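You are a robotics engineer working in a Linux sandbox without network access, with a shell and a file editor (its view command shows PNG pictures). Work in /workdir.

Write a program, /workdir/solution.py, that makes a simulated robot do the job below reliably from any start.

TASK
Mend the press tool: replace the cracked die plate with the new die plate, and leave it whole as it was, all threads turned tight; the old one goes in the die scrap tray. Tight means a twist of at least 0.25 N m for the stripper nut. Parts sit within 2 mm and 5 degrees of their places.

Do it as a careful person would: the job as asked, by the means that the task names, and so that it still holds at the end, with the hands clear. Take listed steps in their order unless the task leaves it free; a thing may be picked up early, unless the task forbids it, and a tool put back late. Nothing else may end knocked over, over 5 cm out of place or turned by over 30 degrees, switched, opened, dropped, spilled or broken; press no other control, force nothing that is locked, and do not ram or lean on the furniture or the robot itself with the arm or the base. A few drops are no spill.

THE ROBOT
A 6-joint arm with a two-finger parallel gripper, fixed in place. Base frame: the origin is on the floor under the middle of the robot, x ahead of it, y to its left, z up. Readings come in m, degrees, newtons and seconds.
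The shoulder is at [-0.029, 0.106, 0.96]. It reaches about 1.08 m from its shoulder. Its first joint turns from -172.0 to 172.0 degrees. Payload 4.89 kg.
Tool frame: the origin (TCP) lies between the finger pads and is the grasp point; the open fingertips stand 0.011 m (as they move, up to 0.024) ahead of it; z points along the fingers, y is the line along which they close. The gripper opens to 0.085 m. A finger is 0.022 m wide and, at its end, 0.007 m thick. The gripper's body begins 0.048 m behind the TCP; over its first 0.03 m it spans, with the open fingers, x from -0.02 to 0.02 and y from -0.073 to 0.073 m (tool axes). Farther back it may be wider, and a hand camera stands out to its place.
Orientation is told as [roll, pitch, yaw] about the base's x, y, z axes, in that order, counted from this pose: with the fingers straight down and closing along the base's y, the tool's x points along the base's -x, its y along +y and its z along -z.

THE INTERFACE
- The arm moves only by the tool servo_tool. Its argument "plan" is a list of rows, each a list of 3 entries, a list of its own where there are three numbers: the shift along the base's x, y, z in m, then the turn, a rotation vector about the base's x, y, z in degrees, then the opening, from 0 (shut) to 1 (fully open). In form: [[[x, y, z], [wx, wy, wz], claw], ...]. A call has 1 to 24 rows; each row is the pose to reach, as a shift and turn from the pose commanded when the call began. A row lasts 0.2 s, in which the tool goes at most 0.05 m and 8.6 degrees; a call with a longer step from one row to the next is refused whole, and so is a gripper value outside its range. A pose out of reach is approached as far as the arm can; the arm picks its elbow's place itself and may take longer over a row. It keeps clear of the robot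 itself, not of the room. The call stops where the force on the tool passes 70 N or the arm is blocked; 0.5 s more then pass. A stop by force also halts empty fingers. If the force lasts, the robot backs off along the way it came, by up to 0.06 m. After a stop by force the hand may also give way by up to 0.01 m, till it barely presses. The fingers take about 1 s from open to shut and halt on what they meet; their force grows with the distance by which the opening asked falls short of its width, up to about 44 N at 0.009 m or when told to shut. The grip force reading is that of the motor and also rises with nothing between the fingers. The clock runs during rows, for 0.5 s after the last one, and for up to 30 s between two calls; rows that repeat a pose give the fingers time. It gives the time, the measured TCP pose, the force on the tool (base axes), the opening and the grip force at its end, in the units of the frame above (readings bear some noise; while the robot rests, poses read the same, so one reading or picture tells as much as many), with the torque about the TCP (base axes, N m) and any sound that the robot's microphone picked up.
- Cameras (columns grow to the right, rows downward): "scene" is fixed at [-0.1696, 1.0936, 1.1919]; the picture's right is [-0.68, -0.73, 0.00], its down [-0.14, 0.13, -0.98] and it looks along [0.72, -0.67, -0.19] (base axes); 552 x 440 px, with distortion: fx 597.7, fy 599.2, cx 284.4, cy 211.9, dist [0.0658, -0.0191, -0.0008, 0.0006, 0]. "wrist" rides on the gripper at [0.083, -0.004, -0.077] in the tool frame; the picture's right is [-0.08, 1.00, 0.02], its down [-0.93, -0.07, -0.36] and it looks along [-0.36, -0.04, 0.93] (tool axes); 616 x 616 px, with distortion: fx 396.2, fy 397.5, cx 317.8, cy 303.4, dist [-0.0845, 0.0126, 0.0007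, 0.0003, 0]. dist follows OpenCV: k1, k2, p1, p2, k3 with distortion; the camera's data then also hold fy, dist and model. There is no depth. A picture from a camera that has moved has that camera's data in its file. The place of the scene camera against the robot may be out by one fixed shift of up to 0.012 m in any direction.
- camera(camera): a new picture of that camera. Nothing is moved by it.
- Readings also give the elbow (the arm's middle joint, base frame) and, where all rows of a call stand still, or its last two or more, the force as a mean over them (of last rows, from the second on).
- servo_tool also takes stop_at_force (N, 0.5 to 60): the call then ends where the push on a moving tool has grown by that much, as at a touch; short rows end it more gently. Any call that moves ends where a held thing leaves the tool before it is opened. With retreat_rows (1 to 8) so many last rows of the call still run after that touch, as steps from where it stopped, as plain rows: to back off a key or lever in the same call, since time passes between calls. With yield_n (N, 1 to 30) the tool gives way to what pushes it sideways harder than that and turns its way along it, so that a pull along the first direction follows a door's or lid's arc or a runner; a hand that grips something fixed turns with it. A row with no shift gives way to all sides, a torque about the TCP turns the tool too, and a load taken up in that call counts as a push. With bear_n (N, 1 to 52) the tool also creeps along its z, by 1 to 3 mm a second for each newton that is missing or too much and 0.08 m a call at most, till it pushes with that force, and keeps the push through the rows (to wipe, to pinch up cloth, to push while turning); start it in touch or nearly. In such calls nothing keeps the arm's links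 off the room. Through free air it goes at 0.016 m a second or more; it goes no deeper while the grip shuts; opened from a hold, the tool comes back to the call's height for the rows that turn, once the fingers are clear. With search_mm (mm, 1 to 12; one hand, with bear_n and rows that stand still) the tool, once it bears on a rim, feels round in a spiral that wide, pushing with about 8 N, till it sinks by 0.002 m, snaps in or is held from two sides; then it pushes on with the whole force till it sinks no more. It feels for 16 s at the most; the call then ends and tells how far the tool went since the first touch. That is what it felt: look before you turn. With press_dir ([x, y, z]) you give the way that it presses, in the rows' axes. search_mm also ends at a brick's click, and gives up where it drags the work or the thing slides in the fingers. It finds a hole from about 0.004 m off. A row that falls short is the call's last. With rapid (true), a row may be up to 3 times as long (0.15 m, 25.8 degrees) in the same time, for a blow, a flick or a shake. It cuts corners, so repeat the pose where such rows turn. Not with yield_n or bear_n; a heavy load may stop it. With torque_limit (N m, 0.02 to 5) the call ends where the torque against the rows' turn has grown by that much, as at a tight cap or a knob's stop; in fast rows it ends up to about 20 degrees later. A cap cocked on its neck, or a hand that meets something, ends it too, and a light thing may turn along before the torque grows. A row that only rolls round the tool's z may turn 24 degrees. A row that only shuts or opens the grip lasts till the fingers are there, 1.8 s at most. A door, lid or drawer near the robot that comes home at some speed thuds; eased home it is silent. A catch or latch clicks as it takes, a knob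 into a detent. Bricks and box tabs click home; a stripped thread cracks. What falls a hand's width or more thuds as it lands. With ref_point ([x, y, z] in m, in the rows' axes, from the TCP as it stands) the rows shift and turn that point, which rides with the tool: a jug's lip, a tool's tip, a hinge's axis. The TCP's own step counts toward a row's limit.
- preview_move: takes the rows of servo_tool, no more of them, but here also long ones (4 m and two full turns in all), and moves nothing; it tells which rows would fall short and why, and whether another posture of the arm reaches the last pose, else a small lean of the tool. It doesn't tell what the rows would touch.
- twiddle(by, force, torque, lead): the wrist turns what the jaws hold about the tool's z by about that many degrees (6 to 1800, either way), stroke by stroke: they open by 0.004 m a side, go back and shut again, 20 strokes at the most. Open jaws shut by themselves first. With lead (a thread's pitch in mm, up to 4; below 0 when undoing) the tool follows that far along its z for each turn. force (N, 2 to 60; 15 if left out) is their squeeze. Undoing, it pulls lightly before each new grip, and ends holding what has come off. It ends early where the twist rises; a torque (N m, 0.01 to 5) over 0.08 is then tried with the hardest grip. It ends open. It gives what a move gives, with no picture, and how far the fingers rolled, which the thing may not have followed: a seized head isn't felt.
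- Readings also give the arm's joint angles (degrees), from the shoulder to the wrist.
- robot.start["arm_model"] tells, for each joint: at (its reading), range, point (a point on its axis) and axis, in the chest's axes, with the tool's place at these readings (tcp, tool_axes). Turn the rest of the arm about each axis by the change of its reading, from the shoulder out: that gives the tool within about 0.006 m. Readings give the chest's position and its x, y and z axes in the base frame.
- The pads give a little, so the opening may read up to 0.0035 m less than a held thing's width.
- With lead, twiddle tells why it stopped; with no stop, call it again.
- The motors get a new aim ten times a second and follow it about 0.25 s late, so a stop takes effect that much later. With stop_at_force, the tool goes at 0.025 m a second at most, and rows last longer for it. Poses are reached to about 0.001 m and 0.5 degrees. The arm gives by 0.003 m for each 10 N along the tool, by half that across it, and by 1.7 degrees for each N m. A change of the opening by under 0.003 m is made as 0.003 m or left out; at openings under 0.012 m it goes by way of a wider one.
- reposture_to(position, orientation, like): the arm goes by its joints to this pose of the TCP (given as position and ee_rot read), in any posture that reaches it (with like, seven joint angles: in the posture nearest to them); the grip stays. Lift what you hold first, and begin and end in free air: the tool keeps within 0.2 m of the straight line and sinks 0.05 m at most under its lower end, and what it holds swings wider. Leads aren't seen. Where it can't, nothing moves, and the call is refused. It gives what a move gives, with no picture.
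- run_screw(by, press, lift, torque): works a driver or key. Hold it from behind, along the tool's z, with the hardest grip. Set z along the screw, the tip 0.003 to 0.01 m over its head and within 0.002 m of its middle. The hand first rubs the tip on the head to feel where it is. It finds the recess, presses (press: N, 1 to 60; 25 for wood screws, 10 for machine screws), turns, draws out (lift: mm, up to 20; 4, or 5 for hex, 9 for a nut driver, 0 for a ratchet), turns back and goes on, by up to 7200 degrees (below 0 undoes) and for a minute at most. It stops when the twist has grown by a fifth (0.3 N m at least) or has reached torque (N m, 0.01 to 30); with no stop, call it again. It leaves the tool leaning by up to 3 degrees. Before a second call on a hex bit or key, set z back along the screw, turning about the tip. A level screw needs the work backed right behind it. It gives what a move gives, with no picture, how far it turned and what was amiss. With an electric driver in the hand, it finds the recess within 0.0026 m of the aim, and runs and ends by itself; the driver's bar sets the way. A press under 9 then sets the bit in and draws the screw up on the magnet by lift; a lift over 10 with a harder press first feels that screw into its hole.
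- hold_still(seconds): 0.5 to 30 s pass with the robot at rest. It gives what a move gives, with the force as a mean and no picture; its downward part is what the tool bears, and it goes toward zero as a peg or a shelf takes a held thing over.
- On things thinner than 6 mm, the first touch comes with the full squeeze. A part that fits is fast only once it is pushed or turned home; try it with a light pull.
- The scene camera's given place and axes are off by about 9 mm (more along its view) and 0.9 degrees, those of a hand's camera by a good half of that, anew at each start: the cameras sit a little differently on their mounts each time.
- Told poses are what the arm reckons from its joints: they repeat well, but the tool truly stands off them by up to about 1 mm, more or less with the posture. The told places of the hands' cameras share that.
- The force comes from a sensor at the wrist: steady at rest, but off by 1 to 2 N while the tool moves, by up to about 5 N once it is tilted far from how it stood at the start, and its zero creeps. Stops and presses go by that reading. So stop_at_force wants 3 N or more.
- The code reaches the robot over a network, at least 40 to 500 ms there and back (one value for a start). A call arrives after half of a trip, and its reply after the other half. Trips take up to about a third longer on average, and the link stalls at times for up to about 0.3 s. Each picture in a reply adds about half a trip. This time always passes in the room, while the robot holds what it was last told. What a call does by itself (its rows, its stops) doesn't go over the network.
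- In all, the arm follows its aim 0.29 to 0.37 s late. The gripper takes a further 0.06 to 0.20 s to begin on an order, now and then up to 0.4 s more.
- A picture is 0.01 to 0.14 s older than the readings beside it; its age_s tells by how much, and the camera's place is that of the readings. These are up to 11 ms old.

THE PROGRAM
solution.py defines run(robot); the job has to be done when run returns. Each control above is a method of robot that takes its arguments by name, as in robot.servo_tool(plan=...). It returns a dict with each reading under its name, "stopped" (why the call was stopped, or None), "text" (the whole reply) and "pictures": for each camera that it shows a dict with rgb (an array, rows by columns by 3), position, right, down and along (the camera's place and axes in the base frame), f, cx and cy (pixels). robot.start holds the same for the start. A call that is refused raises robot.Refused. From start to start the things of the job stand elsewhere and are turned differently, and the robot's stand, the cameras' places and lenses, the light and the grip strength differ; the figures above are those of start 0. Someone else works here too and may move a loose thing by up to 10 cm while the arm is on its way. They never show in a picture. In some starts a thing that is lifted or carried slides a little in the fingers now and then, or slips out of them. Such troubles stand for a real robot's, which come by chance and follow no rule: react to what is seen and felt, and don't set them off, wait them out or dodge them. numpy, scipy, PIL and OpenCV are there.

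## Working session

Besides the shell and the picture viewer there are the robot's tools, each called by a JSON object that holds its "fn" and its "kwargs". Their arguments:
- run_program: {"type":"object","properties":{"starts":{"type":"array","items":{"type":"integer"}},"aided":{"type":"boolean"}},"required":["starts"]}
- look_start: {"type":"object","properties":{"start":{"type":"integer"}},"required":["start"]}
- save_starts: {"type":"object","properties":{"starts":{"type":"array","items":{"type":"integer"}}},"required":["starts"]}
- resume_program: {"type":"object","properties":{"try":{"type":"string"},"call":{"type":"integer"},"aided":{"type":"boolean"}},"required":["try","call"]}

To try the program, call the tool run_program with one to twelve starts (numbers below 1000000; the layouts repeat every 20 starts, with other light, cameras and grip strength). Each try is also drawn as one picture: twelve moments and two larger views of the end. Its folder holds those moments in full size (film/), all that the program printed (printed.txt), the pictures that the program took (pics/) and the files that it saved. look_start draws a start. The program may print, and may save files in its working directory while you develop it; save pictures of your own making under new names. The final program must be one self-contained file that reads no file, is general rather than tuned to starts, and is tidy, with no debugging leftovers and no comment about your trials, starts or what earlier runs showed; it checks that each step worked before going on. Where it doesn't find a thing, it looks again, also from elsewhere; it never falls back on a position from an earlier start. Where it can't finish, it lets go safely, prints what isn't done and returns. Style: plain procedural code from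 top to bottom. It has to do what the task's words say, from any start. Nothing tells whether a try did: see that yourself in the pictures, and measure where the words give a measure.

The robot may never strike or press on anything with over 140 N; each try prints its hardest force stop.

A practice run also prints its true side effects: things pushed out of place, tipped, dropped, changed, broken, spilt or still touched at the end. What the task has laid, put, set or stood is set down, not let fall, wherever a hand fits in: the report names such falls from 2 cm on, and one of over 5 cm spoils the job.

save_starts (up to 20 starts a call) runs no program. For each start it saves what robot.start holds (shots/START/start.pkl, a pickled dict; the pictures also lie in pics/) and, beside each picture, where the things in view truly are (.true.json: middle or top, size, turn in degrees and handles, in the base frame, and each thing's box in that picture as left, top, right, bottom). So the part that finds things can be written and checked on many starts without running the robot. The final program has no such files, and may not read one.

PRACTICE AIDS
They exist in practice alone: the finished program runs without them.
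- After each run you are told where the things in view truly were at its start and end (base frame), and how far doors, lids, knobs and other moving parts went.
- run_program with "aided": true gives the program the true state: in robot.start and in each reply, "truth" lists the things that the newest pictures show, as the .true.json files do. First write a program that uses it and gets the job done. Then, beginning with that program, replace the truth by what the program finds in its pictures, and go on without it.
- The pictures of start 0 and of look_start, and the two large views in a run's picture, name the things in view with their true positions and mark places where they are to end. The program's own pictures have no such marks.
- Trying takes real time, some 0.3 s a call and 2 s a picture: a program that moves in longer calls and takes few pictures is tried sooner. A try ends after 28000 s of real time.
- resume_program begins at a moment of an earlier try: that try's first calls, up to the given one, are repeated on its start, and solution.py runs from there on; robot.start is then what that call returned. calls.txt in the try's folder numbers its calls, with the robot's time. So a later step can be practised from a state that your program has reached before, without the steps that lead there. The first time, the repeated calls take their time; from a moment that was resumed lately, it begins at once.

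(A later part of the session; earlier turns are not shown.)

```bash
cd /workdir && cat src/e_arm.py src/f_room.py
```

```text
# ---------------------------------------------------------------- the arm

class Mishap(Exception):
    """A step went wrong and can be tried again."""


class Stuck(Exception):
    """The job cannot go on."""


def hand_of(cell):
    pose = shift(*cell.reading["position"])
    pose[:3, :3] = Rotation.from_euler("xyz", cell.reading["ee_rot"], degrees=True).as_matrix()
    return pose


def bearing(point):
    x, y = point[:2] - ARM_AXIS
    return np.degrees(np.arctan2(y, x))


def posture(hand):
    """The arm's swing, the hand's heading against it, and the distance from shoulder to wrist."""
    wrist = apply(hand, np.array([0, 0, 0.242]))
    swing = bearing(wrist) - np.degrees(np.arcsin(0.134 / max(np.linalg.norm(wrist[:2] - ARM_AXIS), 0.134)))
    sideways = turn(z=swing)[:3, 1]
    link = np.cross(sideways, hand[:3, 2])
    wrist -= 0.1 * link / max(np.linalg.norm(link), 1e-6) + 0.134 * sideways
    return swing, wrap(yaw_of(hand) - swing), np.linalg.norm(wrist - [*ARM_AXIS, SHOULDER_HEIGHT])


def strain(hand):
    """How awkward a pose is for the arm; it cannot take those over 1."""
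    _, heading, stretch = posture(hand)
    return abs(heading) / 165 + 9 * (stretch > 0.807) + 9 * (tilt_of(hand) > 50)


def within_reach(hand):
    """The pose, drawn toward the robot as far as needed."""
    inward = -0.005 * turn(z=bearing(hand[:3, 3]))[:3, 0]
    while posture(hand)[2] > 0.8:
        hand = shift(*inward) @ hand
    return hand


def line(start, goal, step, angle=7.0):
    """Poses from start to goal; the hand turns the way that its last joint allows."""
    yaws = [sum(posture(pose)[:2]) for pose in (start, goal)]
    ends = [np.r_[pose[:3, 3], lean_of(pose), yaw] for pose, yaw in zip((start, goal), yaws)]
    change = ends[1] - ends[0]
    count = int(max(np.linalg.norm(change[:3]) / step, np.linalg.norm(change[3:]) / angle)) + 1
    return [shift(*v[:3]) @ turn(*v[3:6]) @ turn(z=v[6]) for v in np.linspace(*ends, count + 1)[1:]]


def note(cell, reading):
    """Keep a reply of the robot; returns why the call stopped, if it did."""
    cell.reading, cell.view = reading, None
    stopped = reading["stopped"] or ""
    if "left the tool" in stopped:
        cell.loaded = False
        raise Mishap("it slipped out of the fingers")
    return stopped


def servo(cell, poses, **options):
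    here = hand_of(cell)
    plan = [[(pose[:3, 3] - here[:3, 3]).tolist(), turn_between(here, pose).tolist(), cell.claw] for pose in poses]
    return note(cell, cell.robot.servo_tool(plan=plan, **options))


def move(cell, goals, step=0.035, **options):
    """Go through the goals in straight lines; returns whether a touch that was asked for ended it."""
    poses = [hand_of(cell)]
    for goal in goals:
        poses += line(poses[-1], goal, step)
    for first in range(1, len(poses), 22):
        chunk = poses[first:first + 22]
        stopped = servo(cell, chunk + chunk[-1:], **options)
        if stopped and options:
            return True
        if stopped or distance(hand_of(cell), chunk[-1]) > 0.008:
            raise Mishap(stopped or "the arm fell short")
    return False


def align(cell, goal):
    """Go to the pose and take out what is left over."""
    for _ in range(3):
        if distance(hand_of(cell), goal) > 0.3 * MM or np.linalg.norm(turn_between(hand_of(cell), goal)) > 0.35:
            move(cell, [goal], 0.01)


def feel(cell, goal, force=5, step=0.005):
    """Go slowly toward the goal; returns whether something was in the way."""
    return move(cell, [goal], step, stop_at_force=force)


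def set_jaws(cell, opening):
    cell.claw = float(min(opening / FULL_OPENING, 1))
    servo(cell, [hand_of(cell)] * 2)


def look(cell):
    if cell.view is None:
        picture = cell.robot.camera(camera="wrist")["pictures"]["wrist"]
        hand = camera_pose(picture) @ inverse(cell.told_mount)
        cell.view = make_view(picture, hand, cell.mount, cell.reading["opening"])
    return cell.view


# ---------------------------------------------------------------- room to move

def others_than(cell, part):
    return [other for other in cell.parts if other is not part and not other.lost]


def screens(cell, part=None):
    """The parts that may hide the given one."""
    return [other for other in others_than(cell, part) if other.kind != "tray"]


def cells_of(cell, points):
    indices = np.round((points[..., :2] - cell.grid[0, 0, :2]) / GRID_STEP)
    return np.clip(indices, 0, len(cell.grid) - 1).astype(np.int32)


def part_heights(cell, without=None):
    """A map of how high the known parts stand over the bench."""
    top = np.zeros(cell.grid.shape[:2], np.float32)
    for part in others_than(cell, without):
        for solid in part.solids:
            points = apply(frame_of(part), corners(solid))
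            hull = cv2.convexHull(cells_of(cell, points)[:, ::-1].copy())
            height, layer = float(points[:, 2].max() - cell.bench), np.zeros_like(top)
            cv2.fillConvexPoly(layer, hull, TRAY_FLOOR if part.kind == "tray" else height)
            top = np.maximum(top, cv2.polylines(layer, [hull], True, height))
    return top


def distance_to(mask):
    return ndimage.distance_transform_edt(~mask) * GRID_STEP


def bare_bench(cell, view):
    """Where the picture shows bare bench: plain, joined to and coloured like what lies round the parts."""
    colours, strength, _, valid = top_view(view, cell.grid)
    shade = np.log(cv2.GaussianBlur(colours, (0, 0), 1) + 4)
    chroma = shade - shade.mean(axis=2, keepdims=True)
    away = distance_to(part_heights(cell) > 0)
    plain = valid & (strength < 9) & (away > 0)
    beside = plain & (away > 0.01) & (away < 0.06)
    if beside.sum() < 200:
        return np.zeros_like(plain)
    plain &= np.linalg.norm(chroma - np.median(chroma[beside], axis=0), axis=2) < 0.1
    plain &= np.abs(shade - np.median(shade[beside], axis=0)).mean(axis=2) < 0.55
    labels, count = ndimage.label(ndimage.binary_opening(plain, iterations=2))
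    joined = np.bincount(labels[beside], minlength=count + 1) > 100
    return joined[labels] & (labels > 0)


def without_stains(bare):
    labels, _ = ndimage.label(~bare)
    return bare | (np.bincount(labels.ravel()) * GRID_STEP ** 2 < 0.04 ** 2)[labels]


def map_ground(cell, views):
    """Heights to keep above wherever no bare bench was seen; they rise behind the press, where the leaflet leans."""
    cell.grid = level_grid(cell.shoe.pose[:3, 3], 0.6, GRID_STEP, cell.bench)
    bare = np.any([bare_bench(cell, view) for view in views], axis=0)
    away = distance_to(without_stains(bare | (distance_to(part_heights(cell) > 0) < 0.016)))
    behind = apply(inverse(cell.shoe.pose), cell.grid)[..., 1] > 0.08
    cell.ground = np.where(away > 0, np.where(behind, np.clip(2.5 * away, 0.05, 0.28), 0.05), 0).astype(np.float32)


def heights(cell, without=None, margin=0.0):
    width = 2 * round(margin / GRID_STEP) + 1
    return cv2.dilate(np.maximum(cell.ground, part_heights(cell, without)),
                      cv2.getStructuringElement(cv2.MORPH_ELLIPSE, (width, width)))


def hand_points(cell, opening):
    """Points on the fingers, the camera, the gripper's body and the wrist, in the hand frame."""
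    x, y, z = cell.mount[:3, 3] / MM
    solids = finger_solids(opening) + (rod(36, z - 6, z + 30, x, y), rod(16, z - 6, z, x, y),
                                       rod(80, 80, 130), rod(124, 180, 300))
    return np.vstack([corners(solid) for solid in solids])


def headroom(cell, top, points):
    """How far the points could sink before one of them meets something."""
    return (points[:, 2] - cell.bench - top[tuple(cells_of(cell, points).T)]).min()


def hand_room(cell, top, hand, width):
    """The hand's headroom with the jaws both shut on that width and open round it."""
    return min(headroom(cell, top, apply(hand, hand_points(cell, width + play))) for play in (0, JAW_PLAY))


def travel(cell, goal, load=None):
    """Go over everything on the way to the goal, or to straight above it if it is too low for that.

    A load is carried no higher than it has to be.
    """
    here = hand_of(cell)
    points = [hand_points(cell, cell.reading["opening"])]
    if load:
        points += [outline(load, load.hold @ np.diag([1, share, 1, 1])) for share in (1, 0.5, 0)]
    top = np.maximum(heights(cell, load, 0.01), 0.01) + 0.012
    poses = [here] + line(here, goal, 0.006, 2.3)
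    lowest = np.array([pose[2, 3] - headroom(cell, top, apply(pose, np.vstack(points))) for pose in poses])
    if not load:
        lowest = np.maximum(lowest, [pose[2, 3] for pose in poses])
    poses = [at_height(pose, z) for pose, z in zip(poses, ndimage.maximum_filter1d(lowest, 15))]
    move(cell, poses[:1] + poses[:-1:3] + poses[-1:] * 2 + [at_height(goal, lowest[-1])], 0.022)


def free_spot(cell, room, without=None):
    """The spot of bench nearest to the press that has so much room round it, or else the roomiest."""
    top = heights(cell, without)
    space = np.minimum(distance_to(top > 0), distance_to(top > 0.06) - 0.04)
    radius = np.linalg.norm(cell.grid[..., :2] - ARM_AXIS, axis=2)
    local = apply(inverse(cell.shoe.pose), cell.grid)
    space[(radius < 0.42) | (radius > 0.85) | (local[..., 1] > 0.05)] = 0
    best = (30 * np.minimum(space, room) - np.linalg.norm(local, axis=2)).argmax()
    if space.ravel()[best] < 0.04:
        raise Stuck("there is no free spot on the bench")
    return cell.grid.reshape(-1, 3)[best]
```

```bash
cd /workdir && cat src/g_find.py src/h_setup.py
```

```text
# ---------------------------------------------------------------- finding the parts

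GOOD_FIT = 0.55
LOOK_HEIGHT, SURVEY_HEIGHT = 0.17, 0.34
SLIDING = freedom((8, 8, 0), (0, 0, 6))
TUMBLING = freedom((8, 8, 12), (12, 12, 6))
FREEDOM = {"shoe": SLIDING, "tray": freedom((12, 12, 0), (0, 0, 6), stretch=0.04),
           "plate": TUMBLING, "bolster": TUMBLING, "nut": freedom((5, 5, 8), (12, 12, 0))}
# How a part may lie once it has fallen, as (roll, pitch), and on what level (mm over the bench).
FALLEN = {"plate": [(roll + face, pitch) for face in (0, 180) for roll, pitch in
                    ((0, 0), (20, 0), (40, 0), (0, 18), (0, 36))] + [(0, 90), (90, 0)],
          "nut": [(0, 0), (0, 30), (0, 68), (0, 90), (0, 180)],
          "bolster": [(0, 0), (30, 0), (62, 0), (90, 0), (0, 20), (40, 20), (-40, 20)]}
LEVELS = (0, 22, 50)


def look_at(cell, pose, height):
    """A picture from over the pose, with the hand along its x axis."""
    hand = at_height(levelled(pose), cell.bench + height)
    hand = within_reach(min(hand, hand @ turn(z=180), key=lambda option: abs(posture(option)[1])))
    if distance(hand_of(cell), hand) > 0.004 or np.linalg.norm(turn_between(hand_of(cell), hand)) > 3:
        travel(cell, hand)
    return look(cell)


def overlook(cell, point, height=SURVEY_HEIGHT):
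    """A picture from high up with the point about in its middle."""
    return look_at(cell, placed(turn(z=bearing(point)), point) @ shift(x=-0.22 * height), height)


def top_of(part):
    return middle_of(part) + [0, 0, part.size[2] * np.ptp(part.solids[0][5:7]) / 2]


def search(cell, view, part, centre, half, fallen=False):
    """Look for the part within half metres of the centre; returns whether it was found."""
    others, trials = screens(cell, part), []
    loose = [other for other in others if other.kind == part.kind and not on_posts(cell, other)]
    attitudes = FALLEN[part.kind] if fallen else [(0, 0), (180, 0)][:1 + (part.kind == "plate")]
    for level in LEVELS if fallen else (0,):
        poses = []
        for roll, pitch in attitudes:
            pose = resting(part, turn(y=pitch) @ turn(x=roll), cell.bench + level * MM)
            span = 360 if roll % 180 or pitch % 180 else 1 if part.kind == "nut" else 180
            poses += [shift(*centre[:2]) @ turn(z=yaw) @ pose for yaw in range(0, span, 15 if part.kind == "nut" else 6)]
        tried = []
        for pose in likely_poses(view, part, poses, half):
            crowded = sum(gap(pose, earlier) < 0.02 for earlier in tried) >= (10 if fallen else 4)
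            if len(tried) < 20 and not crowded and all(gap(pose, other.pose) > 0.015 for other in loose):
                tried.append(pose)
        for pose in tried:
            trial = new_part(part.name, part.kind, part.colour, part.solids, pose, part.size)
            quality = fit([view], trial, FREEDOM[part.kind], others, (12, 8, 5, 3, 2, 2)[2 * (part.kind == "nut"):])
            sunk = outline(trial)[:, 2].min() < cell.bench - 0.012
            if not sunk and all(np.linalg.norm(top_of(trial) - top_of(other)) > 0.005 for other in others):
                trials.append((quality, trial))
    quality, best = max(trials, key=lambda entry: entry[0], default=(0, None))
    if quality > GOOD_FIT:
        if part.pose is not None and best.pose[:3, 0] @ part.pose[:3, 0] < 0:
            best.pose = best.pose @ turn(z=180)
        part.pose, part.size = best.pose, best.size
    return quality > GOOD_FIT


def confirm(cell, view, part):
    """Check a find from a second place, and settle how the part lies from both pictures."""
    aside = 0.04 * turn(z=bearing(part.pose[:3, 3]))[:3, 0]
    views = [view, look_at(cell, shift(*-aside) @ part.pose, 0.11 if part.kind == "nut" else LOOK_HEIGHT)]
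    others = screens(cell, part)
    fit(views, part, FREEDOM[part.kind], others, (14, 10, 6, 4, 3, 2, 2))
    if tilt_of(part.pose) < (12 if part.kind == "nut" else 3):
        part.pose = levelled(part.pose)
        if part.kind != "bolster" and abs(part.pose[2, 3] - cell.bench) < 2.5 * MM:
            part.pose = at_height(part.pose, cell.bench)
        fit(views[1:], part, SLIDING, others)
    elif part.kind == "nut":
        part.pose = part.pose @ turn(z=np.degrees(np.arctan2(part.pose[2, 1], part.pose[2, 0])))
    part.lost = agreement(views[1:], part, others) < GOOD_FIT
    return not part.lost


def follow(cell, view, part):
    """Check that the part is about where it should be, and correct its pose."""
    pose = part.pose
    if not part.lost and fit([view], part, SLIDING, screens(cell, part)) > GOOD_FIT:
        return True
    part.pose = pose
    return False


def seat_of(cell, part):
    return cell.shoe.pose @ part.seat


def on_posts(cell, part):
    """Whether the part sits, at any height, on the studs or pillars that it belongs on."""
    return part.seat is not None and part.pose is not None and gap(part.pose, seat_of(cell, part)) < 3 * MM and tilt_of(part.pose) < 10


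def locate_press(cell):
    """Find the shoe; what sits on it goes along."""
    riders = [part for part in cell.parts if on_posts(cell, part)]
    before = cell.shoe.pose
    locate(cell, cell.shoe)
    for part in riders:
        part.pose = cell.shoe.pose @ inverse(before) @ part.pose


def locate(cell, part):
    """Find the part as it lies now, looking ever farther from where it last was."""
    if on_posts(cell, part):
        locate_press(cell)
    else:
        look_at(cell, part.pose, LOOK_HEIGHT)
    if follow(cell, look(cell), part):
        return
    last = part.pose[:3, 3].copy()
    facing = placed(turn(z=bearing(last)), last)
    places = [(0, 0, None), (0, 0, SURVEY_HEIGHT), (0, 0.1, 0.22), (0, -0.1, 0.22), (0.07, 0, 0.22), (-0.1, 0, 0.22),
              (-0.05, 0.22, SURVEY_HEIGHT), (-0.05, -0.22, SURVEY_HEIGHT)]
    for x, y, height in places:
        centre = apply(facing, np.array([x, y, 0]))
        view = overlook(cell, centre, height) if height else look(cell)
        fallen = part.kind in FALLEN and (part.lost or height is not None)
        if search(cell, view, part, centre, 0.8 * (height or LOOK_HEIGHT), fallen) and confirm(cell, view, part):
            return
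    raise Stuck(f"the {part.name} is not to be found")


# ---------------------------------------------------------------- getting to know the bench

# The press tool from the shoe up: name, kind, colour, shape, and its seat's x and z in mm.
STACK = (("cracked die plate", "plate", "metal", DIE, 0, 22),
         ("guide plate", "plate", "metal", GUIDE, 0, 36),
         ("stripper plate", "plate", "blue", STRIPPER, 0, 44),
         ("left nut", "nut", "black", NUT, -31, 54),
         ("right nut", "nut", "black", NUT, 31, 54),
         ("punch bolster", "bolster", "red", BOLSTER, 0, 76))
PRESS = sum((moved(solids, x * MM, z * MM) for *_, solids, x, z in reversed(STACK)), ()) + SHOE


def press_in(view, centre):
    """The whole press tool, of a size yet unknown, if the picture shows it."""
    trials = []
    for scale in (0.94, 1.0, 1.06):
        press = new_part("press tool", "shoe", "red", PRESS, size=scale)
        poses = [shift(*centre) @ turn(z=yaw) for yaw in range(0, 180, 5)]
        for pose in likely_poses(view, press, poses, 0.3)[:6]:
            trial = new_part("press tool", "shoe", "red", PRESS, pose, scale)
            free = freedom((20, 20, 15), (0, 0, 6), scale=0.03)
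            trials.append((fit([view], trial, free, reaches=(12, 8, 8, 5, 3, 2, 2)), trial))
    quality, press = max(trials, key=lambda entry: entry[0], default=(0, None))
    return press if quality > GOOD_FIT else None


def find_press(cell):
    """Spot the press with the scene camera and find it from above with the hand's."""
    picture = cell.robot.start["pictures"]["scene"]
    for x, y in ((0, 0), (-0.06, 0), (0, -0.1), (0, 0.1), (-0.05, -0.25), (-0.05, 0.25)):
        spot = spot_press(make_view(picture, np.eye(4), camera_pose(picture)))
        facing = placed(turn(z=bearing(spot)), spot) @ shift(x, y)
        move(cell, [within_reach(facing @ shift(-0.09, 0, SURVEY_HEIGHT))])
        press = press_in(look(cell), facing[:3, 3])
        if press:
            if press.pose[:2, 1] @ facing[:2, 0] < 0:
                press.pose = press.pose @ turn(z=180)    # its y axis is to point away from the robot
            return press
        picture = cell.robot.camera(camera="scene")["pictures"]["scene"]
    raise Stuck("the press tool is not to be found")


def calibrate(cell, press):
    """See the press from all round, which gives its pose and size and the camera's true place on the hand."""
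    views = [look(cell)]
    free = freedom((10, 10, 15), (0, 0, 3), scale=0.04, camera=(4, 4, 8, 0.7, 0.7, 0.7))
    for back, height, yaw in ((0.04, 0.26, 90), (0, 0.19, 180), (0, 0.18, 90), (0, 0.18, 0)):
        hand = within_reach(press.pose @ shift(0, -back, height) @ turn(z=90))
        heading = posture(hand)[1]
        move(cell, [hand @ turn(z=np.clip(yaw - 90, -160 - heading, 160 - heading))])
        views.append(look(cell))
        for reaches in ((24, 16, 10, 6, 4, 3, 2, 2), (36, 24, 16, 10, 6, 4, 3, 2, 2)):
            fit(views, press, free, reaches=reaches)
            if agreement(views[-1:], press) > GOOD_FIT:
                break
        cell.mount = views[0].mount
    if agreement(views, press) < GOOD_FIT:
        raise Stuck("the pictures of the press tool don't agree")
    return views


def touch_bench(cell, press, views):
    """Feel the bench's height, which the pictures give only against the camera's."""
    spot = free_spot(cell, 0.06)
    hand = placed(turn(z=bearing(spot)), spot) @ shift(z=tip_length(0))
    set_jaws(cell, 0)
    travel(cell, shift(z=0.035) @ hand)
    if not feel(cell, shift(z=-0.025) @ hand, 4, 0.003):
        raise Stuck("the bench is not where the pictures show it")
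    move(cell, [shift(z=0.004) @ hand_of(cell)])
    feel(cell, shift(z=-0.008) @ hand_of(cell), 3.5, 0.001)
    error = hand_of(cell)[2, 3] - hand[2, 3]
    trace("touch", error * 1000)
    cell.bench += error
    cell.mount, press.pose = shift(z=error) @ cell.mount, shift(z=error) @ press.pose
    for view in views:
        view.mount = cell.mount
    withdraw(cell)


def survey(cell, parts, views):
    """Look over the bench, to the right of the press first, until the parts are found."""
    for x, y in ((0.26, -0.04), (0.05, -0.12), (0.4, -0.1), (-0.25, -0.06), (0.25, -0.22), (0.3, 0.08), (-0.4, -0.1)):
        if any(part.lost for part in parts):
            centre = apply(cell.shoe.pose, np.array([x, y, 0]))
            views.append(overlook(cell, centre))
            map_ground(cell, views)
            for part in parts:
                if part.lost and search(cell, views[-1], part, centre, 0.36):
                    confirm(cell, views[-1], part)
    for part in parts:
        if part.lost:
            raise Stuck(f"the {part.name} is not to be found")
    map_ground(cell, views)


def get_to_know(cell):
    """Find everything; returns the parts of the stack, the new die plate and the tray."""
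    cell.shoe = press = find_press(cell)
    views = calibrate(cell, press)
    cell.parts, cell.bench = [press], press.pose[2, 3]
    map_ground(cell, views)
    touch_bench(cell, press, views)

    scale = press.size[0]
    cell.shoe = new_part("die shoe", "shoe", "green", SHOE, press.pose, scale)
    stack = []
    for name, kind, colour, solids, x, z in STACK:
        seat = shift(x * MM * scale, 0, z * MM * scale)
        stack.append(new_part(name, kind, colour, solids, press.pose @ seat, scale, seat))
    new_die = new_part("new die plate", "plate", "metal", DIE, None, scale, stack[0].seat)
    cell.tray = new_part("scrap tray", "tray", "red", TRAY)
    cell.parts = [cell.shoe, cell.tray, new_die] + stack
    survey(cell, [cell.tray, new_die], views)
    return stack, new_die
```

```bash
cd /workdir && cat src/i_handle.py src/j_job.py
```

```text
# ---------------------------------------------------------------- handling

def grips(part):
    """Ways to hold the part: how poor the hold is, the part's pose in the hand, and its width there."""
    scale, (_, _, _, half_width, _, bottom, top, _) = part.size[0], part.solids[0]
    middle, width, pitches = (bottom + top) / 2, 2 * half_width + BEVEL * MM, range(-180, 180, 15)
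    # Each handle: its height, its width, how far the tips reach past it, and the spins, pitches and slides it allows.
    handles = {"plate": [(middle, width, middle * scale - 1.5 * MM, (0, 180), pitches, (0, -15, 15, -30, 30))],
               "nut": [(middle, width, 6.5 * MM, range(0, 360, 30), pitches, (0,))],
               "bolster": [(middle, width, 14 * MM, (0, 180), (0, -15, 15, -30, 30), (0, -20, 20)),
                           (35 * MM, 22 * MM, 7 * MM, (90, 270), range(-60, 61, 15), (0,))]}
    for rank, (height, width, depth, spins, pitches, slides) in enumerate(handles[part.kind]):
        for spin, pitch, slide, lift in product(spins, pitches, slides, (0, 1.5, 3, 5)):
            tipped = turn(z=spin) @ turn(y=pitch)
            corner = 11 * MM * abs(tipped[2, 0])
            tips = shift(slide * MM, 0, height * scale + np.sign(round(tipped[2, 2], 3)) * (corner - depth))
            hand = tips @ tipped @ shift(z=tip_length(width * scale) + lift * MM)
            yield 3 * rank + abs(slide) / 15 + lift / 2 + 0.4 * bool(spin % 180), inverse(hand), width * scale


def best_grip(cell, part, goals):
    """The soundest grip that has room and from which the part is easiest to put at one of the goals."""
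    options = []
    for poorness, hold, width in grips(part):
        hand = part.pose @ inverse(hold)
        if strain(hand) < 1:
            later = min(tilt_of(end) / 10 + min(strain(end), 2) for end in np.array(goals) @ inverse(hold))
            options.append((poorness + strain(hand) + later, hand, hold, width))
    top = heights(cell, part)
    for slack in (0.5 * MM, -3 * MM):
        for _, hand, hold, width in sorted(options, key=lambda option: option[0]):
            if hand_room(cell, top, hand, width) > slack:
                return hand, hold, width
    raise Stuck(f"the fingers have no room at the {part.name}")


def best_goal(cell, part, goals, lean=50):
    """The goal that is easiest with the part held as it is, if the hand has room at any."""
    top, here, options = heights(cell, part), hand_of(cell), []
    for goal in goals:
        hand = goal @ inverse(part.hold)
        if strain(hand) < 1 and tilt_of(hand) < lean and hand_room(cell, top, hand, cell.reading["opening"]) > -3 * MM:
            options.append((strain(hand) + abs(posture(hand)[1] - posture(here)[1]) / 120, goal))
    return min(options, key=lambda option: option[0], default=(0, None))[1]


def way_out(hand):
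    """The direction nearest to up along which open fingers pass what is between them."""
    up = np.array([0, 0, 1]) - hand[2, 1] * hand[:3, 1]
    return up / np.linalg.norm(up)


def withdraw(cell):
    """Take the empty hand up out of the way and open it."""
    hand = shift(*0.03 * way_out(hand_of(cell))) @ hand_of(cell)
    move(cell, [hand, within_reach(at_height(hand, max(hand[2, 3], cell.bench + 0.16)))], 0.02)
    set_jaws(cell, FULL_OPENING)


def release(cell):
    set_jaws(cell, cell.reading["opening"] + JAW_PLAY)
    cell.loaded = False


def post_top(cell, part):
    """The height at which the part is clear of its studs or pillars."""
    return cell.bench + part.size[2] * (PILLAR_TOP if part.kind == "bolster" else STUD_TOP) * MM


def turn_nut(cell, nut, direction, torque):
    """Twiddle the nut for a while; returns why that stopped. Open jaws are then centred on the nut again."""
    stopped = note(cell, cell.robot.twiddle(by=1800 * direction, force=45, torque=torque,
                                            lead=THREAD_PITCH * direction))
    cell.loaded = "still held" in stopped
    cell.claw = 0.0 if cell.loaded else cell.reading["opening"] / FULL_OPENING
    if "hold nothing" in stopped:
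        raise Mishap("it is not between the fingers")
    if not stopped:
        view = look(cell)
        nut.pose = at_height(nut.pose, (view.hand @ nut.hold)[2, 3])
        quality = fit([view], nut, freedom((0.03, 0.03, 5)), reaches=(12, 8, 5, 3, 2))
        trace("nut on stud", quality, (nut.pose - seat_of(cell, nut))[:3, 3] * 1000, (view.hand @ nut.hold - nut.pose)[:3, 3] * 1000)
        align(cell, placed(levelled(hand_of(cell)), nut.pose[:3, 3] - [0, 0, nut.hold[2, 3]]))
    return stopped


def unscrew(cell, nut):
    for _ in range(6):
        turn_nut(cell, nut, -1, 1.5)
        if cell.loaded:
            return
    raise Mishap("it does not come off its stud")


def screw_on(cell, nut):
    for _ in range(6):
        if "torque asked" in turn_nut(cell, nut, 1, TIGHT_TWIST):
            return
    raise Mishap("it does not come tight")


def pick(cell, part, goals):
    """Take the part from where it was just seen and lift it free."""
    hand, part.hold, width = best_grip(cell, part, goals)
    set_jaws(cell, width + JAW_PLAY)
    above = shift(*0.03 * way_out(hand)) @ hand
    travel(cell, above)
    if move(cell, [above, hand], 0.005, stop_at_force=6):
        raise Mishap("the fingers met something on the way")
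    align(cell, hand)
    if part.kind == "nut" and on_posts(cell, part):
        unscrew(cell, part)
    else:
        set_jaws(cell, 0)
    if not -4 * MM < cell.reading["opening"] - width < 2 * MM:
        raise Mishap("the fingers did not shut on it")
    rise = max(post_top(cell, part) - part.pose[2, 3], 0) * on_posts(cell, part) + 0.005
    if feel(cell, shift(z=rise) @ hand_of(cell), 25):
        raise Mishap("it sticks")
    cell.loaded = True
    if part.kind == "nut" and tilt_of(part.hold) < 1:
        part.hold = shift(*part.hold[:3, 3])    # a nut is the same any way round


def check_hold(cell, part):
    """See how the part sits between the fingers now: it may have slid."""
    view, trials = look(cell), []
    free = freedom((5, 0.4, 5), (0.5, 3, 0.5))
    for drop, pitch in product((0, 0.004, 0.008), (0, -12, 12)):
        pads = shift(z=-0.016)
        part.pose = view.hand @ pads @ turn(y=pitch) @ inverse(pads) @ shift(z=-drop) @ part.hold
        trials.append((fit([view], part, free, reaches=(14, 10, 6, 4, 3, 2)), part.pose))
        if trials[-1][0] > 0.7:
            break
    quality, part.pose = max(trials, key=lambda entry: entry[0])
    trace("hold", part.name, quality, (inverse(view.hand) @ part.pose)[:3, 3] * 1000 - part.hold[:3, 3] * 1000, turn_between(part.hold, inverse(view.hand) @ part.pose))
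    if quality > 0.4:
        part.hold = inverse(view.hand) @ part.pose


def lower(cell, part, goal, force):
    """Let the held part straight down onto the goal until it bears; returns how far above it that is."""
    hand = goal @ inverse(part.hold)
    align(cell, at_height(hand, hand_of(cell)[2, 3]))
    if not feel(cell, shift(z=-0.01) @ hand, force, 0.0025):
        raise Mishap("nothing bears it where it was to rest")
    return hand_of(cell)[2, 3] - hand[2, 3]


def set_down(cell, part, goal):
    travel(cell, goal @ inverse(part.hold), part)
    check_hold(cell, part)
    short = lower(cell, part, goal, 7 if part.kind == "bolster" else 5)
    if short > (0.012 if part.kind == "bolster" else 0.006):
        raise Mishap("something is in the way")
    release(cell)
    part.pose = shift(z=max(short, 0)) @ goal if part.kind == "bolster" else goal


def fit_on_press(cell, part, goal):
    """Thread the held part onto its studs or pillars and bring it home."""
    travel(cell, goal @ inverse(part.hold), part)
    check_hold(cell, part)
    if tilt_of(part.hold) > 12:
        raise Mishap("it has tipped in the fingers")
    short = lower(cell, part, goal, 5 if part.kind == "nut" else 8)
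    trace("short", part.name, short * 1000)
    part.pose = goal
    if part.kind == "nut":
        screw_on(cell, part)
        return
    for _ in range(3):
        if short > 2.5 * MM:
            height = hand_of(cell)[2, 3]
            servo(cell, [hand_of(cell)] * 3, bear_n=10, search_mm=3)
            feel(cell, at_height(hand_of(cell), height - short - 0.005), 8, 0.0025)
            short += hand_of(cell)[2, 3] - height
    if short > 2.5 * MM:
        raise Mishap("it does not go down onto its seat")
    release(cell)


def resting_places(cell, part, spot=None, tilts=(0,)):
    """Poses in which the part can wait: the bolster, whose punch sticks out below, across the tray's rim."""
    if part.kind == "bolster":
        rim = cell.tray.size[2] * TRAY[0][6] - part.size[2] * BOLSTER[0][5]
        return [cell.tray.pose @ shift(z=rim) @ turn(z=yaw) for yaw in (90, -90)]
    if spot is None:
        spot = free_spot(cell, 0.07 if tilt_of(part.hold) < 20 else 0.13, part)
    poses = [turn(z=yaw_of(cell.shoe.pose) + yaw) @ turn(y=tilt) for tilt in tilts for yaw in range(0, 360, 30)]
    return [resting(part, shift(*spot - middle_of(part, pose)) @ pose, cell.bench) for pose in poses]


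def put_aside(cell, part):
    """Set the held part down as nearly right way up as this grip allows, to be taken anew."""
    for tilts in ((0,), (68, -68) if part.kind == "nut" else (0,), (90, -90), (180,)):
        goal = best_goal(cell, part, resting_places(cell, part, tilts=tilts))
        if goal is not None:
            set_down(cell, part, goal)
            part.lost = tilts != (0,)
            return
    raise Mishap("there is nowhere to put it")


def let_go(cell, part):
    """End up with an empty hand in free air, whatever happened."""
    if cell.loaded:
        try:
            feel(cell, at_height(hand_of(cell), hand_of(cell)[2, 3] + 0.03), 25)
            put_aside(cell, part)
        except (Mishap, Stuck):
            pass
    if cell.claw == 0 and cell.reading["opening"] > 0.005:
        with suppress(Mishap):
            feel(cell, at_height(hand_of(cell), cell.bench + 0.015), 6)
        release(cell)
    cell.loaded, part.lost = False, True
    withdraw(cell)


# ---------------------------------------------------------------- the job

def all_in_place(cell, view):
    """Whether the loose parts that lie in full view are where they were last seen."""
    loose = [part for part in cell.parts if part is not cell.shoe and not on_posts(cell, part)]
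    shown = [part for part in loose if in_sight(view, outline(part), screens(cell, part)).mean() > 0.7]
    return all(follow(cell, view, copy(part)) for part in shown)


def clear_spot(cell, part):
    """A free spot on the bench; a fresh picture shows that nothing has been put there."""
    for _ in range(4):
        spot = free_spot(cell, 0.055 if part.kind == "nut" else 0.075)
        view = overlook(cell, spot, 0.2)
        strength = top_view(view, level_grid(spot, 0.036, GRID_STEP, cell.bench))[1]
        if (strength > 22).sum() < 8 and all_in_place(cell, view):
            return spot
        for other in cell.parts:
            if other is not cell.shoe and not on_posts(cell, other):
                locate(cell, other)
        if (strength > 22).sum() >= 8:
            cell.ground[tuple(cells_of(cell, spot))] = MM
    raise Stuck("there is no free spot on the bench")


def goals_at(cell, part, place):
    """The poses that the part may take at the place: "press", "tray" or "aside"."""
    if place == "press":
        locate_press(cell)
        seat = seat_of(cell, part)
        return [seat, seat @ turn(z=180)] if part.kind == "nut" or part.solids is DIE else [seat]
    if place == "aside" and part.kind != "bolster":
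        return resting_places(cell, part, clear_spot(cell, part))
    locate(cell, cell.tray)
    if place == "aside":
        return resting_places(cell, part)
    return [resting(part, cell.tray.pose @ turn(z=yaw) @ turn(y=face), cell.bench + TRAY_FLOOR)
            for yaw in (0, 180) for face in (0, 180)]


def try_to_bring(cell, part, place):
    """One go at moving the part; returns whether it is then seen at the place."""
    if part.lost:
        locate(cell, part)
    goals = goals_at(cell, part, place)
    locate(cell, part)
    pick(cell, part, goals)
    goal = best_goal(cell, part, goals, 10 if place == "press" else 50)
    if goal is None:
        put_aside(cell, part)
    elif place == "press":
        fit_on_press(cell, part, goal)
    else:
        set_down(cell, part, goal)
    withdraw(cell)
    locate(cell, part)
    return goal is not None and distance(part.pose, goal) < (0.003 if place == "press" else 0.015)


def bring(cell, part, place):
    for _ in range(9):
        try:
            if try_to_bring(cell, part, place):
                return
        except (Mishap, cell.robot.Refused) as mishap:
            print(f"The {part.name}: {mishap}.")
            let_go(cell, part)
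    raise Stuck(f"the {part.name} went wrong too often")


def run(robot):
    cell = SimpleNamespace(robot=robot, reading=robot.start, claw=1.0, loaded=False, view=None)
    cell.told_mount = cell.mount = inverse(hand_of(cell)) @ camera_pose(robot.start["pictures"]["wrist"])
    steps = None
    try:
        (cracked, *upper), new_die = get_to_know(cell)
        steps = [(part, "aside") for part in upper[::-1] + [cracked]]
        steps += [(part, "press") for part in [new_die] + upper] + [(cracked, "tray")]
        while steps:
            bring(cell, *steps[0])
            steps.pop(0)
        print("The press tool is mended and the cracked die plate is in the scrap tray.")
    except (Stuck, Mishap, robot.Refused) as trouble:
        left = "; ".join(f"{part.name} to {place}" for part, place in steps) if steps else "the whole job"
        print(f"Stopped: {trouble}. Not done: {left}.")
```

```bash
cd /workdir && cat dev/wrap.py dev/build.py dev/ed.py dev/dv.py; ls runs; ls runs/009_start7 | head -20; ls runs/009_start7 | wc -l
```

```text
# ================= practice wrapper
import pickle as _pk, time as _tm, traceback as _tb
_L = open('log.txt', 'w'); _S = {'n': 0, 't': 0, 'truth': {}, 'cell': None, 'calls': 0}
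np.set_printoptions(precision=2, suppress=True, linewidth=200)
def trace(*a):
    print('[%d|%.0f]' % (_S['calls'], _S['t']), *[round(float(x), 3) if isinstance(x, (float, np.floating)) else x for x in a], file=_L, flush=True)
def _P(p): return 'None' if p is None else '%s y%.1f t%.1f' % (p[:3, 3] * 1000, yaw_of(p), tilt_of(p))
class _Robot:
    def __init__(s, r): s.r = r; s.start = r.start; s.Refused = r.Refused
    def __getattr__(s, n):
        def f(**k):
            if n == 'servo_tool' and _S.get('fault'):
                r = _S['fault'](s, k)
                if r: return r
            r = getattr(s.r, n)(**k); _S['calls'] += 1
            if n == 'camera':
                t = r.get('truth', []); _S['truth'] = t['things'] if isinstance(t, dict) else t
            else:
                _S['t'] = r['time']
                if r['stopped'] or r.get('heard') or n != 'servo_tool' or 'bear_n' in k or np.linalg.norm(r['contact_force']) > 9:
                    trace('  *', n, {a: b for a, b in k.items() if a != 'plan'}, r['position'], r['ee_rot'], 'F', r['contact_force'], 'M', r['moment'], 'o', r['opening'], (r['stopped'] or '')[:90], r.get('heard', ''), r.get('fingers rolled', ''), r['text'][-300:] if 'bear_n' in k else '')
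            return r
        return f
def _wrap(name, show):
    g = globals()[name]
    def f(*a, **k):
        t0 = _tm.process_time(); r = g(*a, **k); s = show(r, *a, **k)
        if s is not None: trace(name, *s, '(%.1fs)' % (_tm.process_time() - t0))
        return r
    globals()[name] = f
_look = look
def look(cell):
    new = cell.view is None; v = _look(cell); _S['cell'] = cell
    if new:
        _S['n'] += 1; v.n = _S['n']
        d = dict(vars(v)); d['image'] = cv2.imencode('.png', np.clip(v.image + .5, 0, 255).astype(np.uint8))[1]
        c = {k: x for k, x in vars(cell).items() if k not in ('robot', 'view', 'grid', 'ground')}
        c['reading'] = {k: x for k, x in cell.reading.items() if k != 'pictures'}
        _pk.dump(dict(view=d, cell=c, truth=_S['truth']), open('v%03d.pkl' % v.n, 'wb'))
    return v
_wrap('follow', lambda r, cell, v, p: ('v%d' % v.n, p.name, r, agreement([v], p, screens(cell, p)), _P(p.pose)))
_wrap('search', lambda r, cell, v, p, *a: ('v%d' % v.n, p.name, a[2:], r, r and agreement([v], p, screens(cell, p)), _P(p.pose)))
_wrap('confirm', lambda r, cell, v, p: ('v%d' % cell.view.n, p.name, r, agreement([cell.view], p, screens(cell, p)), _P(p.pose), p.size))
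_wrap('calibrate', lambda r, cell, p: ([round(agreement([v], p), 2) for v in r], _P(p.pose), p.size[0], (cell.mount - cell.told_mount)[:3, 3] * 1000))
_wrap('best_grip', lambda r, cell, p, g: (p.name, _P(r[0]), 'hold', _P(r[1])))
_wrap('pick', lambda r, cell, p, g: (p.name, cell.reading['opening'], cell.reading['grip_force']))
_wrap('align', lambda r, cell, g: ((hand_of(cell) - g)[:3, 3] * 1000, turn_between(g, hand_of(cell))) if distance(hand_of(cell), g) > .0004 else None)
_wrap('lower', lambda r, cell, p, g, f: (p.name, r * 1000))
_wrap('bring', lambda r, cell, p, place: ('=========== done', p.name, place))
#FAULT
_run = run
def run(robot):
    try: _run(_Robot(robot))
    except Exception: print(_tb.format_exc()[-1200:])
    trace('end', _tm.process_time()); _L.close()
import glob,sys,re
s=''.join(open(f).read() for f in sorted(glob.glob('/workdir/src/*.py')))
if len(sys.argv)>1 and sys.argv[1]=='final':
    s=re.sub(r'(?m)^ *trace\(.*\n','',s)
else:
    w=open('/workdir/dev/wrap.py').read()
    if len(sys.argv)>1: w=w.replace('#FAULT',open(sys.argv[1]).read())
    s+=w
open('/workdir/solution.py','w').write(s); compile(s,'s','exec'); print(len(s.splitlines()),'lines')
def sub(f,a,b):
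    import glob
    f=glob.glob('/workdir/src/'+f+'_*')[0] if len(f)==1 else '/workdir/'+f
    s=open(f).read(); assert s.count(a)==1,(f,s.count(a),a); open(f,'w').write(s.replace(a,b))
def fn(f,name,new):
    import glob,re
    f=glob.glob('/workdir/src/'+f+'_*')[0]; s=open(f).read(); a=s.index('def '+name+'('); m=re.search(r'\n\n\n',s[a:]); b=a+m.end() if m else len(s)
    open(f,'w').write(s[:a]+(new.strip('\n')+('\n\n\n' if m else '\n') if new else '')+s[b:])
import glob,pickle,sys
for f in sorted(glob.glob('/workdir/src/*.py')): exec(compile(open(f).read(),f,'exec'))
np.set_printoptions(precision=2,suppress=True,linewidth=200)
def V(d,mount=None):
    if isinstance(d,str): d=pickle.load(open(glob.glob(d)[0],'rb'))
    H=shift(*d['p']); H[:3,:3]=d['R']
    m=inverse(H)@camera_pose(d['pic'])
    v=make_view(d['pic'],H,m,d['o']); v.truth=d['truth']; v.tag=d['tag']; v.told=camera_pose(d['pic']); v.rgb=d['pic']['rgb']
    return v
def unify(vs):
    m=vs[0].mount
    for v in vs: v.hand=v.told@inverse(m); v.mount=m
    return m
def draw(v,parts,k=2,others=(),crop=True):
    im=cv2.resize(np.clip(v.image,0,255).astype(np.uint8),None,fx=k,fy=k,interpolation=cv2.INTER_CUBIC); al=[]
    for p in parts:
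        m=match_edges(v,p,others,2)
        if not m: continue
        px=project(v,apply(frame_of(p),m.points)); al.append(px)
        for q,t,o in zip(px,m.trust,m.offset):
            cv2.circle(im,tuple(np.round(((q+.5)*k-.5)*16).astype(int)),16,(0,255,0) if t>.5 and abs(o)<1.2 else (255,0,255),-1,cv2.LINE_AA,4)
    if crop and al:
        al=np.vstack(al); a=np.maximum((al.min(0)-15)*k,0).astype(int); b=((al.max(0)+15)*k).astype(int); im=im[a[1]:b[1],a[0]:b[0]]
    return im
def sheet(ims,cols,cell=None,name='/workdir/dev/m.png'):
    if cell: ims=[cv2.resize(i,None,fx=cell/max(i.shape[:2]),fy=cell/max(i.shape[:2]),interpolation=cv2.INTER_AREA) for i in ims]
    h=max(i.shape[0] for i in ims); w=max(i.shape[1] for i in ims); M=np.zeros((h*((len(ims)+cols-1)//cols),w*cols,3),np.uint8)
    for k,i in enumerate(ims): M[k//cols*h:k//cols*h+i.shape[0],k%cols*w:k%cols*w+i.shape[1]]=i
    cv2.imwrite(name,M[...,::-1])
import json,time,os
def T(i,name):
    for f in sorted(glob.glob(f'/workdir/shots/{i%20}/pics/*.true.json')+glob.glob(f'/workdir/shots/{i%20+20}/pics/*.true.json')):
        for t in json.load(open(f))['things']:
            if t['name']==name and 'centre' in t: return t
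def trace(*a): print(*a)
def L(run,n):
    d=pickle.load(open(glob.glob(f'/workdir/runs/{run}')[0]+'/v%03d.pkl'%n,'rb')); v=SimpleNamespace(**d['view']); v.image=cv2.imdecode(v.image,1).astype(np.float32)
    c=SimpleNamespace(**d['cell']); c.view=v; v.truth=d['truth']
    if hasattr(c,'bench'): c.grid=level_grid(c.shoe.pose[:3,3],.6,GRID_STEP,c.bench); c.ground=np.zeros(c.grid.shape[:2],np.float32); c.by={p.name:p for p in c.parts}
    return c,v
002_start0
003_start0
004_start0
005_start1
005_start10
005_start11
005_start12
005_start2
005_start3
005_start4
005_start5
005_start6
005_start7
005_start8
005_start9
007_start2
008_start2
009_start1
009_start11
009_start13
009_start14
009_start15
009_start17
009_start18
009_start19
009_start3
009_start4
009_start5
009_start7
calls.txt
film
film.png
log.txt
pics
printed.txt
solution.py
v001.pkl
v002.pkl
v003.pkl
v004.pkl
v005.pkl
v006.pkl
v007.pkl
v008.pkl
v009.pkl
v010.pkl
v011.pkl
v012.pkl
v013.pkl
88
```

```bash
cd /workdir && for s in 3 4 14 17 18 19; do echo == $s; cat runs/009_start$s/printed.txt | head -20; done; df -h . | tail -1
```

```text
== 3
The guide plate: it slipped out of the fingers.
Stopped: the fingers have no room at the guide plate. Not done: guide plate to aside; cracked die plate to aside; new die plate to press; guide plate to press; stripper plate to press; left nut to press; right nut to press; punch bolster to press; cracked die plate to tray.
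== 4
Stopped: the new die plate is not to be found. Not done: the whole job.
== 14
The guide plate: it slipped out of the fingers.
The guide plate: the fingers did not shut on it.
The press tool is mended and the cracked die plate is in the scrap tray.
== 17
Stopped: the die shoe is not to be found. Not done: punch bolster to aside; right nut to aside; left nut to aside; stripper plate to aside; guide plate to aside; cracked die plate to aside; new die plate to press; guide plate to press; stripper plate to press; left nut to press; right nut to press; punch bolster to press; cracked die plate to tray.
== 18
The right nut: it slipped out of the fingers.
Stopped: the cracked die plate went wrong too often. Not done: cracked die plate to tray.
== 19
The guide plate: it slipped out of the fingers.
The left nut: the fingers did not shut on it.
The press tool is mended and the cracked die plate is in the scrap tray.
/dev/vda        252G  2.9G   79G   4% /
```

```bash
cd /workdir && for s in 3 14 19; do echo == $s; grep -n -B7 -A10 "left the tool" runs/009_start$s/log.txt | cut -c1-260; done
```

```text
== 3
71-[145|696] follow v30 stripper plate True 0.951 [752.28 225.53 748.8 ] y-93.0 t0.0 (0.0s)
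72-[145|696] follow v30 right nut True 0.964 [774.51 140.8  748.8 ] y147.3 t0.0 (0.0s)
73-[147|701] follow v31 die shoe True 0.808 [877.95 128.58 748.8 ] y-92.7 t0.0 (0.0s)
74-[147|701] follow v31 guide plate True 0.889 [877.99 128.83 786.71] y-92.6 t0.0 (0.0s)
75-[147|701] best_grip guide plate [877.99 128.83 808.64] y87.4 t0.0 hold [ -0.    -0.   -21.93] y-180.0 t0.0 (0.3s)
76-[153|712] align [ 0.21 -0.33  0.36] [0.22 0.39 0.35] (0.0s)
77-[155|717] pick guide plate 0.053 60.7 (0.3s)
78:[156|720]   * servo_tool {} [0.8399, 0.283, 0.8861] [0.0, 0.2, 87.1] F [-0.1, -0.5, 1.0] M [0.05, 0.01, -0.02] o 0.028 stopped in row 13: the held thing left the tool; the commanded pose is now the measured on   
79-[158|727]   * servo_tool {'stop_at_force': 6} [0.8397, 0.2832, 0.7729] [0.0, 0.2, 87.1] F [0.0, -0.5, 2.0] M [0.05, 0.06, -0.01] o 0.0 stopped in row 3: the force on the tool changed by as much as was asked; the commanded pos   
80-[163|737] follow v32 die shoe True 0.76 [877.82 128.63 748.8 ] y-92.7 t0.0 (0.0s)
81-[163|737] follow v32 guide plate False 0.41 [877.87 128.88 786.71] y-92.7 t0.0 (0.0s)
82-[163|737] search v32 guide plate (True,) True 0.812 [922.24  85.75 821.29] y-3.4 t101.8 (3.7s)
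83-[165|746] confirm v33 guide plate False 0.116 [921.51  87.38 821.99] y-3.5 t102.0 [1.05 1.05 1.05] (0.1s)
84-[167|750] search v34 guide plate (True,) True 0.953 [914.88 300.12 758.92] y60.6 t178.7 (6.1s)
85-[169|762] confirm v35 guide plate True 0.989 [915.78 301.43 756.53] y143.0 t179.6 [1.05 1.05 1.05] (0.1s)
86-[171|767] follow v36 guide plate True 0.928 [915.71 301.41 756.53] y143.0 t179.6 (0.0s)
87-[171|767] follow v36 stripper plate True 0.952 [752.11 225.37 748.8 ] y-93.1 t0.0 (0.0s)
88-[171|767] follow v36 right nut True 0.98 [774.34 140.5  748.8 ] y147.3 t0.0 (0.0s)
== 14
71-[143|744] bring =========== done stripper plate aside (0.6s)
72-[145|749] follow v31 left nut True 0.885 [685.97 291.29 743.9 ] y161.8 t0.0 (0.0s)
73-[145|749] follow v31 right nut True 0.957 [670.1  225.55 743.9 ] y131.8 t0.0 (0.0s)
74-[147|754] follow v32 die shoe True 0.82 [767.23 191.39 743.9 ] y-108.2 t0.0 (0.0s)
75-[147|754] follow v32 guide plate True 0.901 [767.45 191.31 781.15] y-108.1 t0.0 (0.0s)
76-[147|754] best_grip guide plate [767.45 191.31 803.28] y71.9 t0.0 hold [ -0.    -0.   -22.13] y-180.0 t0.0 (0.3s)
77-[153|765] align [-0.05 -0.91  0.12] [0.13 0.06 0.12] (0.0s)
78:[155|769]   * servo_tool {'stop_at_force': 25} [0.7674, 0.191, 0.8322] [-0.2, -0.1, 72.0] F [0.6, -0.3, 0.1] M [0.04, 0.09, -0.03] o 0.031 stopped in row 7: the held thing left the tool; the commanded pose is now the measured one   
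79-[156|771]   * servo_tool {'stop_at_force': 6} [0.7679, 0.1908, 0.8134] [-0.1, -0.1, 72.0] F [1.2, -0.1, 0.9] M [0.04, 0.16, -0.02] o 0.0 stopped in row 6: the force on the tool changed by as much as was asked; the commanded pos   
80-[161|779] follow v33 die shoe True 0.789 [767.   191.24 743.9 ] y-108.2 t0.0 (0.0s)
81-[161|779] follow v33 guide plate False 0.858 [767.22 191.15 781.15] y-108.2 t0.0 (0.0s)
82-[161|779] search v33 guide plate (True,) True 0.993 [766.83 191.9  780.04] y-108.1 t1.4 (3.7s)
83-[163|785] confirm v34 guide plate True 0.986 [767.   191.87 780.06] y-108.2 t0.0 [1.03 1.03 1.03] (0.1s)
84-[165|790] follow v35 left nut True 0.888 [685.66 291.01 743.9 ] y161.8 t0.0 (0.0s)
85-[165|790] follow v35 right nut True 0.955 [669.7  225.33 743.9 ] y131.8 t0.0 (0.0s)
86-[167|794] follow v36 die shoe True 0.81 [766.96 191.08 743.9 ] y-108.2 t0.0 (0.0s)
87-[167|794] follow v36 guide plate True 0.979 [766.93 191.62 780.06] y-108.1 t0.0 (0.0s)
88-[167|794] best_grip guide plate [766.93 191.62 803.69] y71.9 t0.0 hold [ -0.    -0.   -23.63] y-180.0 t0.0 (0.3s)
== 19
113-[208|869] follow v42 die shoe True 0.878 [660.63 524.44 734.8 ] y-65.9 t0.0 (0.0s)
114-[208|869] follow v42 new die plate True 0.933 [660.54 524.32 755.71] y114.1 t0.0 (0.0s)
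115-[208|869] bring =========== done new die plate press (0.5s)
116-[208|869] follow v42 die shoe True 0.878 [660.63 524.44 734.8 ] y-65.9 t0.0 (0.0s)
117-[210|874] follow v43 guide plate True 0.943 [782.53 370.26 734.8 ] y-95.0 t0.0 (0.0s)
118-[210|874] best_grip guide plate [782.53 370.26 757.68] y85.0 t0.0 hold [ -0.    -0.   -22.88] y-180.0 t0.0 (0.1s)
119-[218|890] pick guide plate 0.048 76.5 (0.1s)
120:[219|891]   * servo_tool {} [0.7676, 0.3881, 0.8149] [-0.2, 0.1, 88.2] F [-0.4, 0.1, 0.4] M [-0.03, -0.03, -0.01] o 0.021 stopped in row 6: the held thing left the tool; the commanded pose is now the measured one   
121-[220|895]   * servo_tool {'stop_at_force': 6} [0.7673, 0.3882, 0.7661] [-0.1, 0.1, 88.2] F [-0.3, 0.1, 1.5] M [-0.02, -0.04, 0.0] o 0.0 stopped in row 13: the force on the tool changed by as much as was asked; the commanded po   
122-[225|903] follow v44 guide plate False 0.756 [782.53 370.26 734.8 ] y-95.0 t0.0 (0.0s)
123-[225|903] search v44 guide plate (True,) True 0.932 [783.05 371.79 731.29] y-95.4 t2.1 (3.6s)
124-[227|910] confirm v45 guide plate True 0.99 [783.53 370.36 734.8 ] y-95.5 t0.0 [0.95 0.95 0.95] (0.1s)
125-[229|914] follow v46 die shoe True 0.886 [660.63 524.58 734.8 ] y-65.9 t0.0 (0.0s)
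126-[231|919] follow v47 guide plate True 0.977 [783.43 370.72 734.8 ] y-95.5 t0.0 (0.0s)
127-[231|919] best_grip guide plate [783.43 370.72 757.68] y84.5 t0.0 hold [ -0.    -0.   -22.88] y-180.0 t0.0 (0.1s)
128-[237|931] align [-0.33  0.18  0.42] [ 0.2  -0.02  0.07] (0.0s)
129-[239|934] pick guide plate 0.048 76.6 (0.1s)
130-[241|940] hold guide plate 0.889 [-0.22  0.16 -1.54] [ 0.05 -0.05 -0.05]
```

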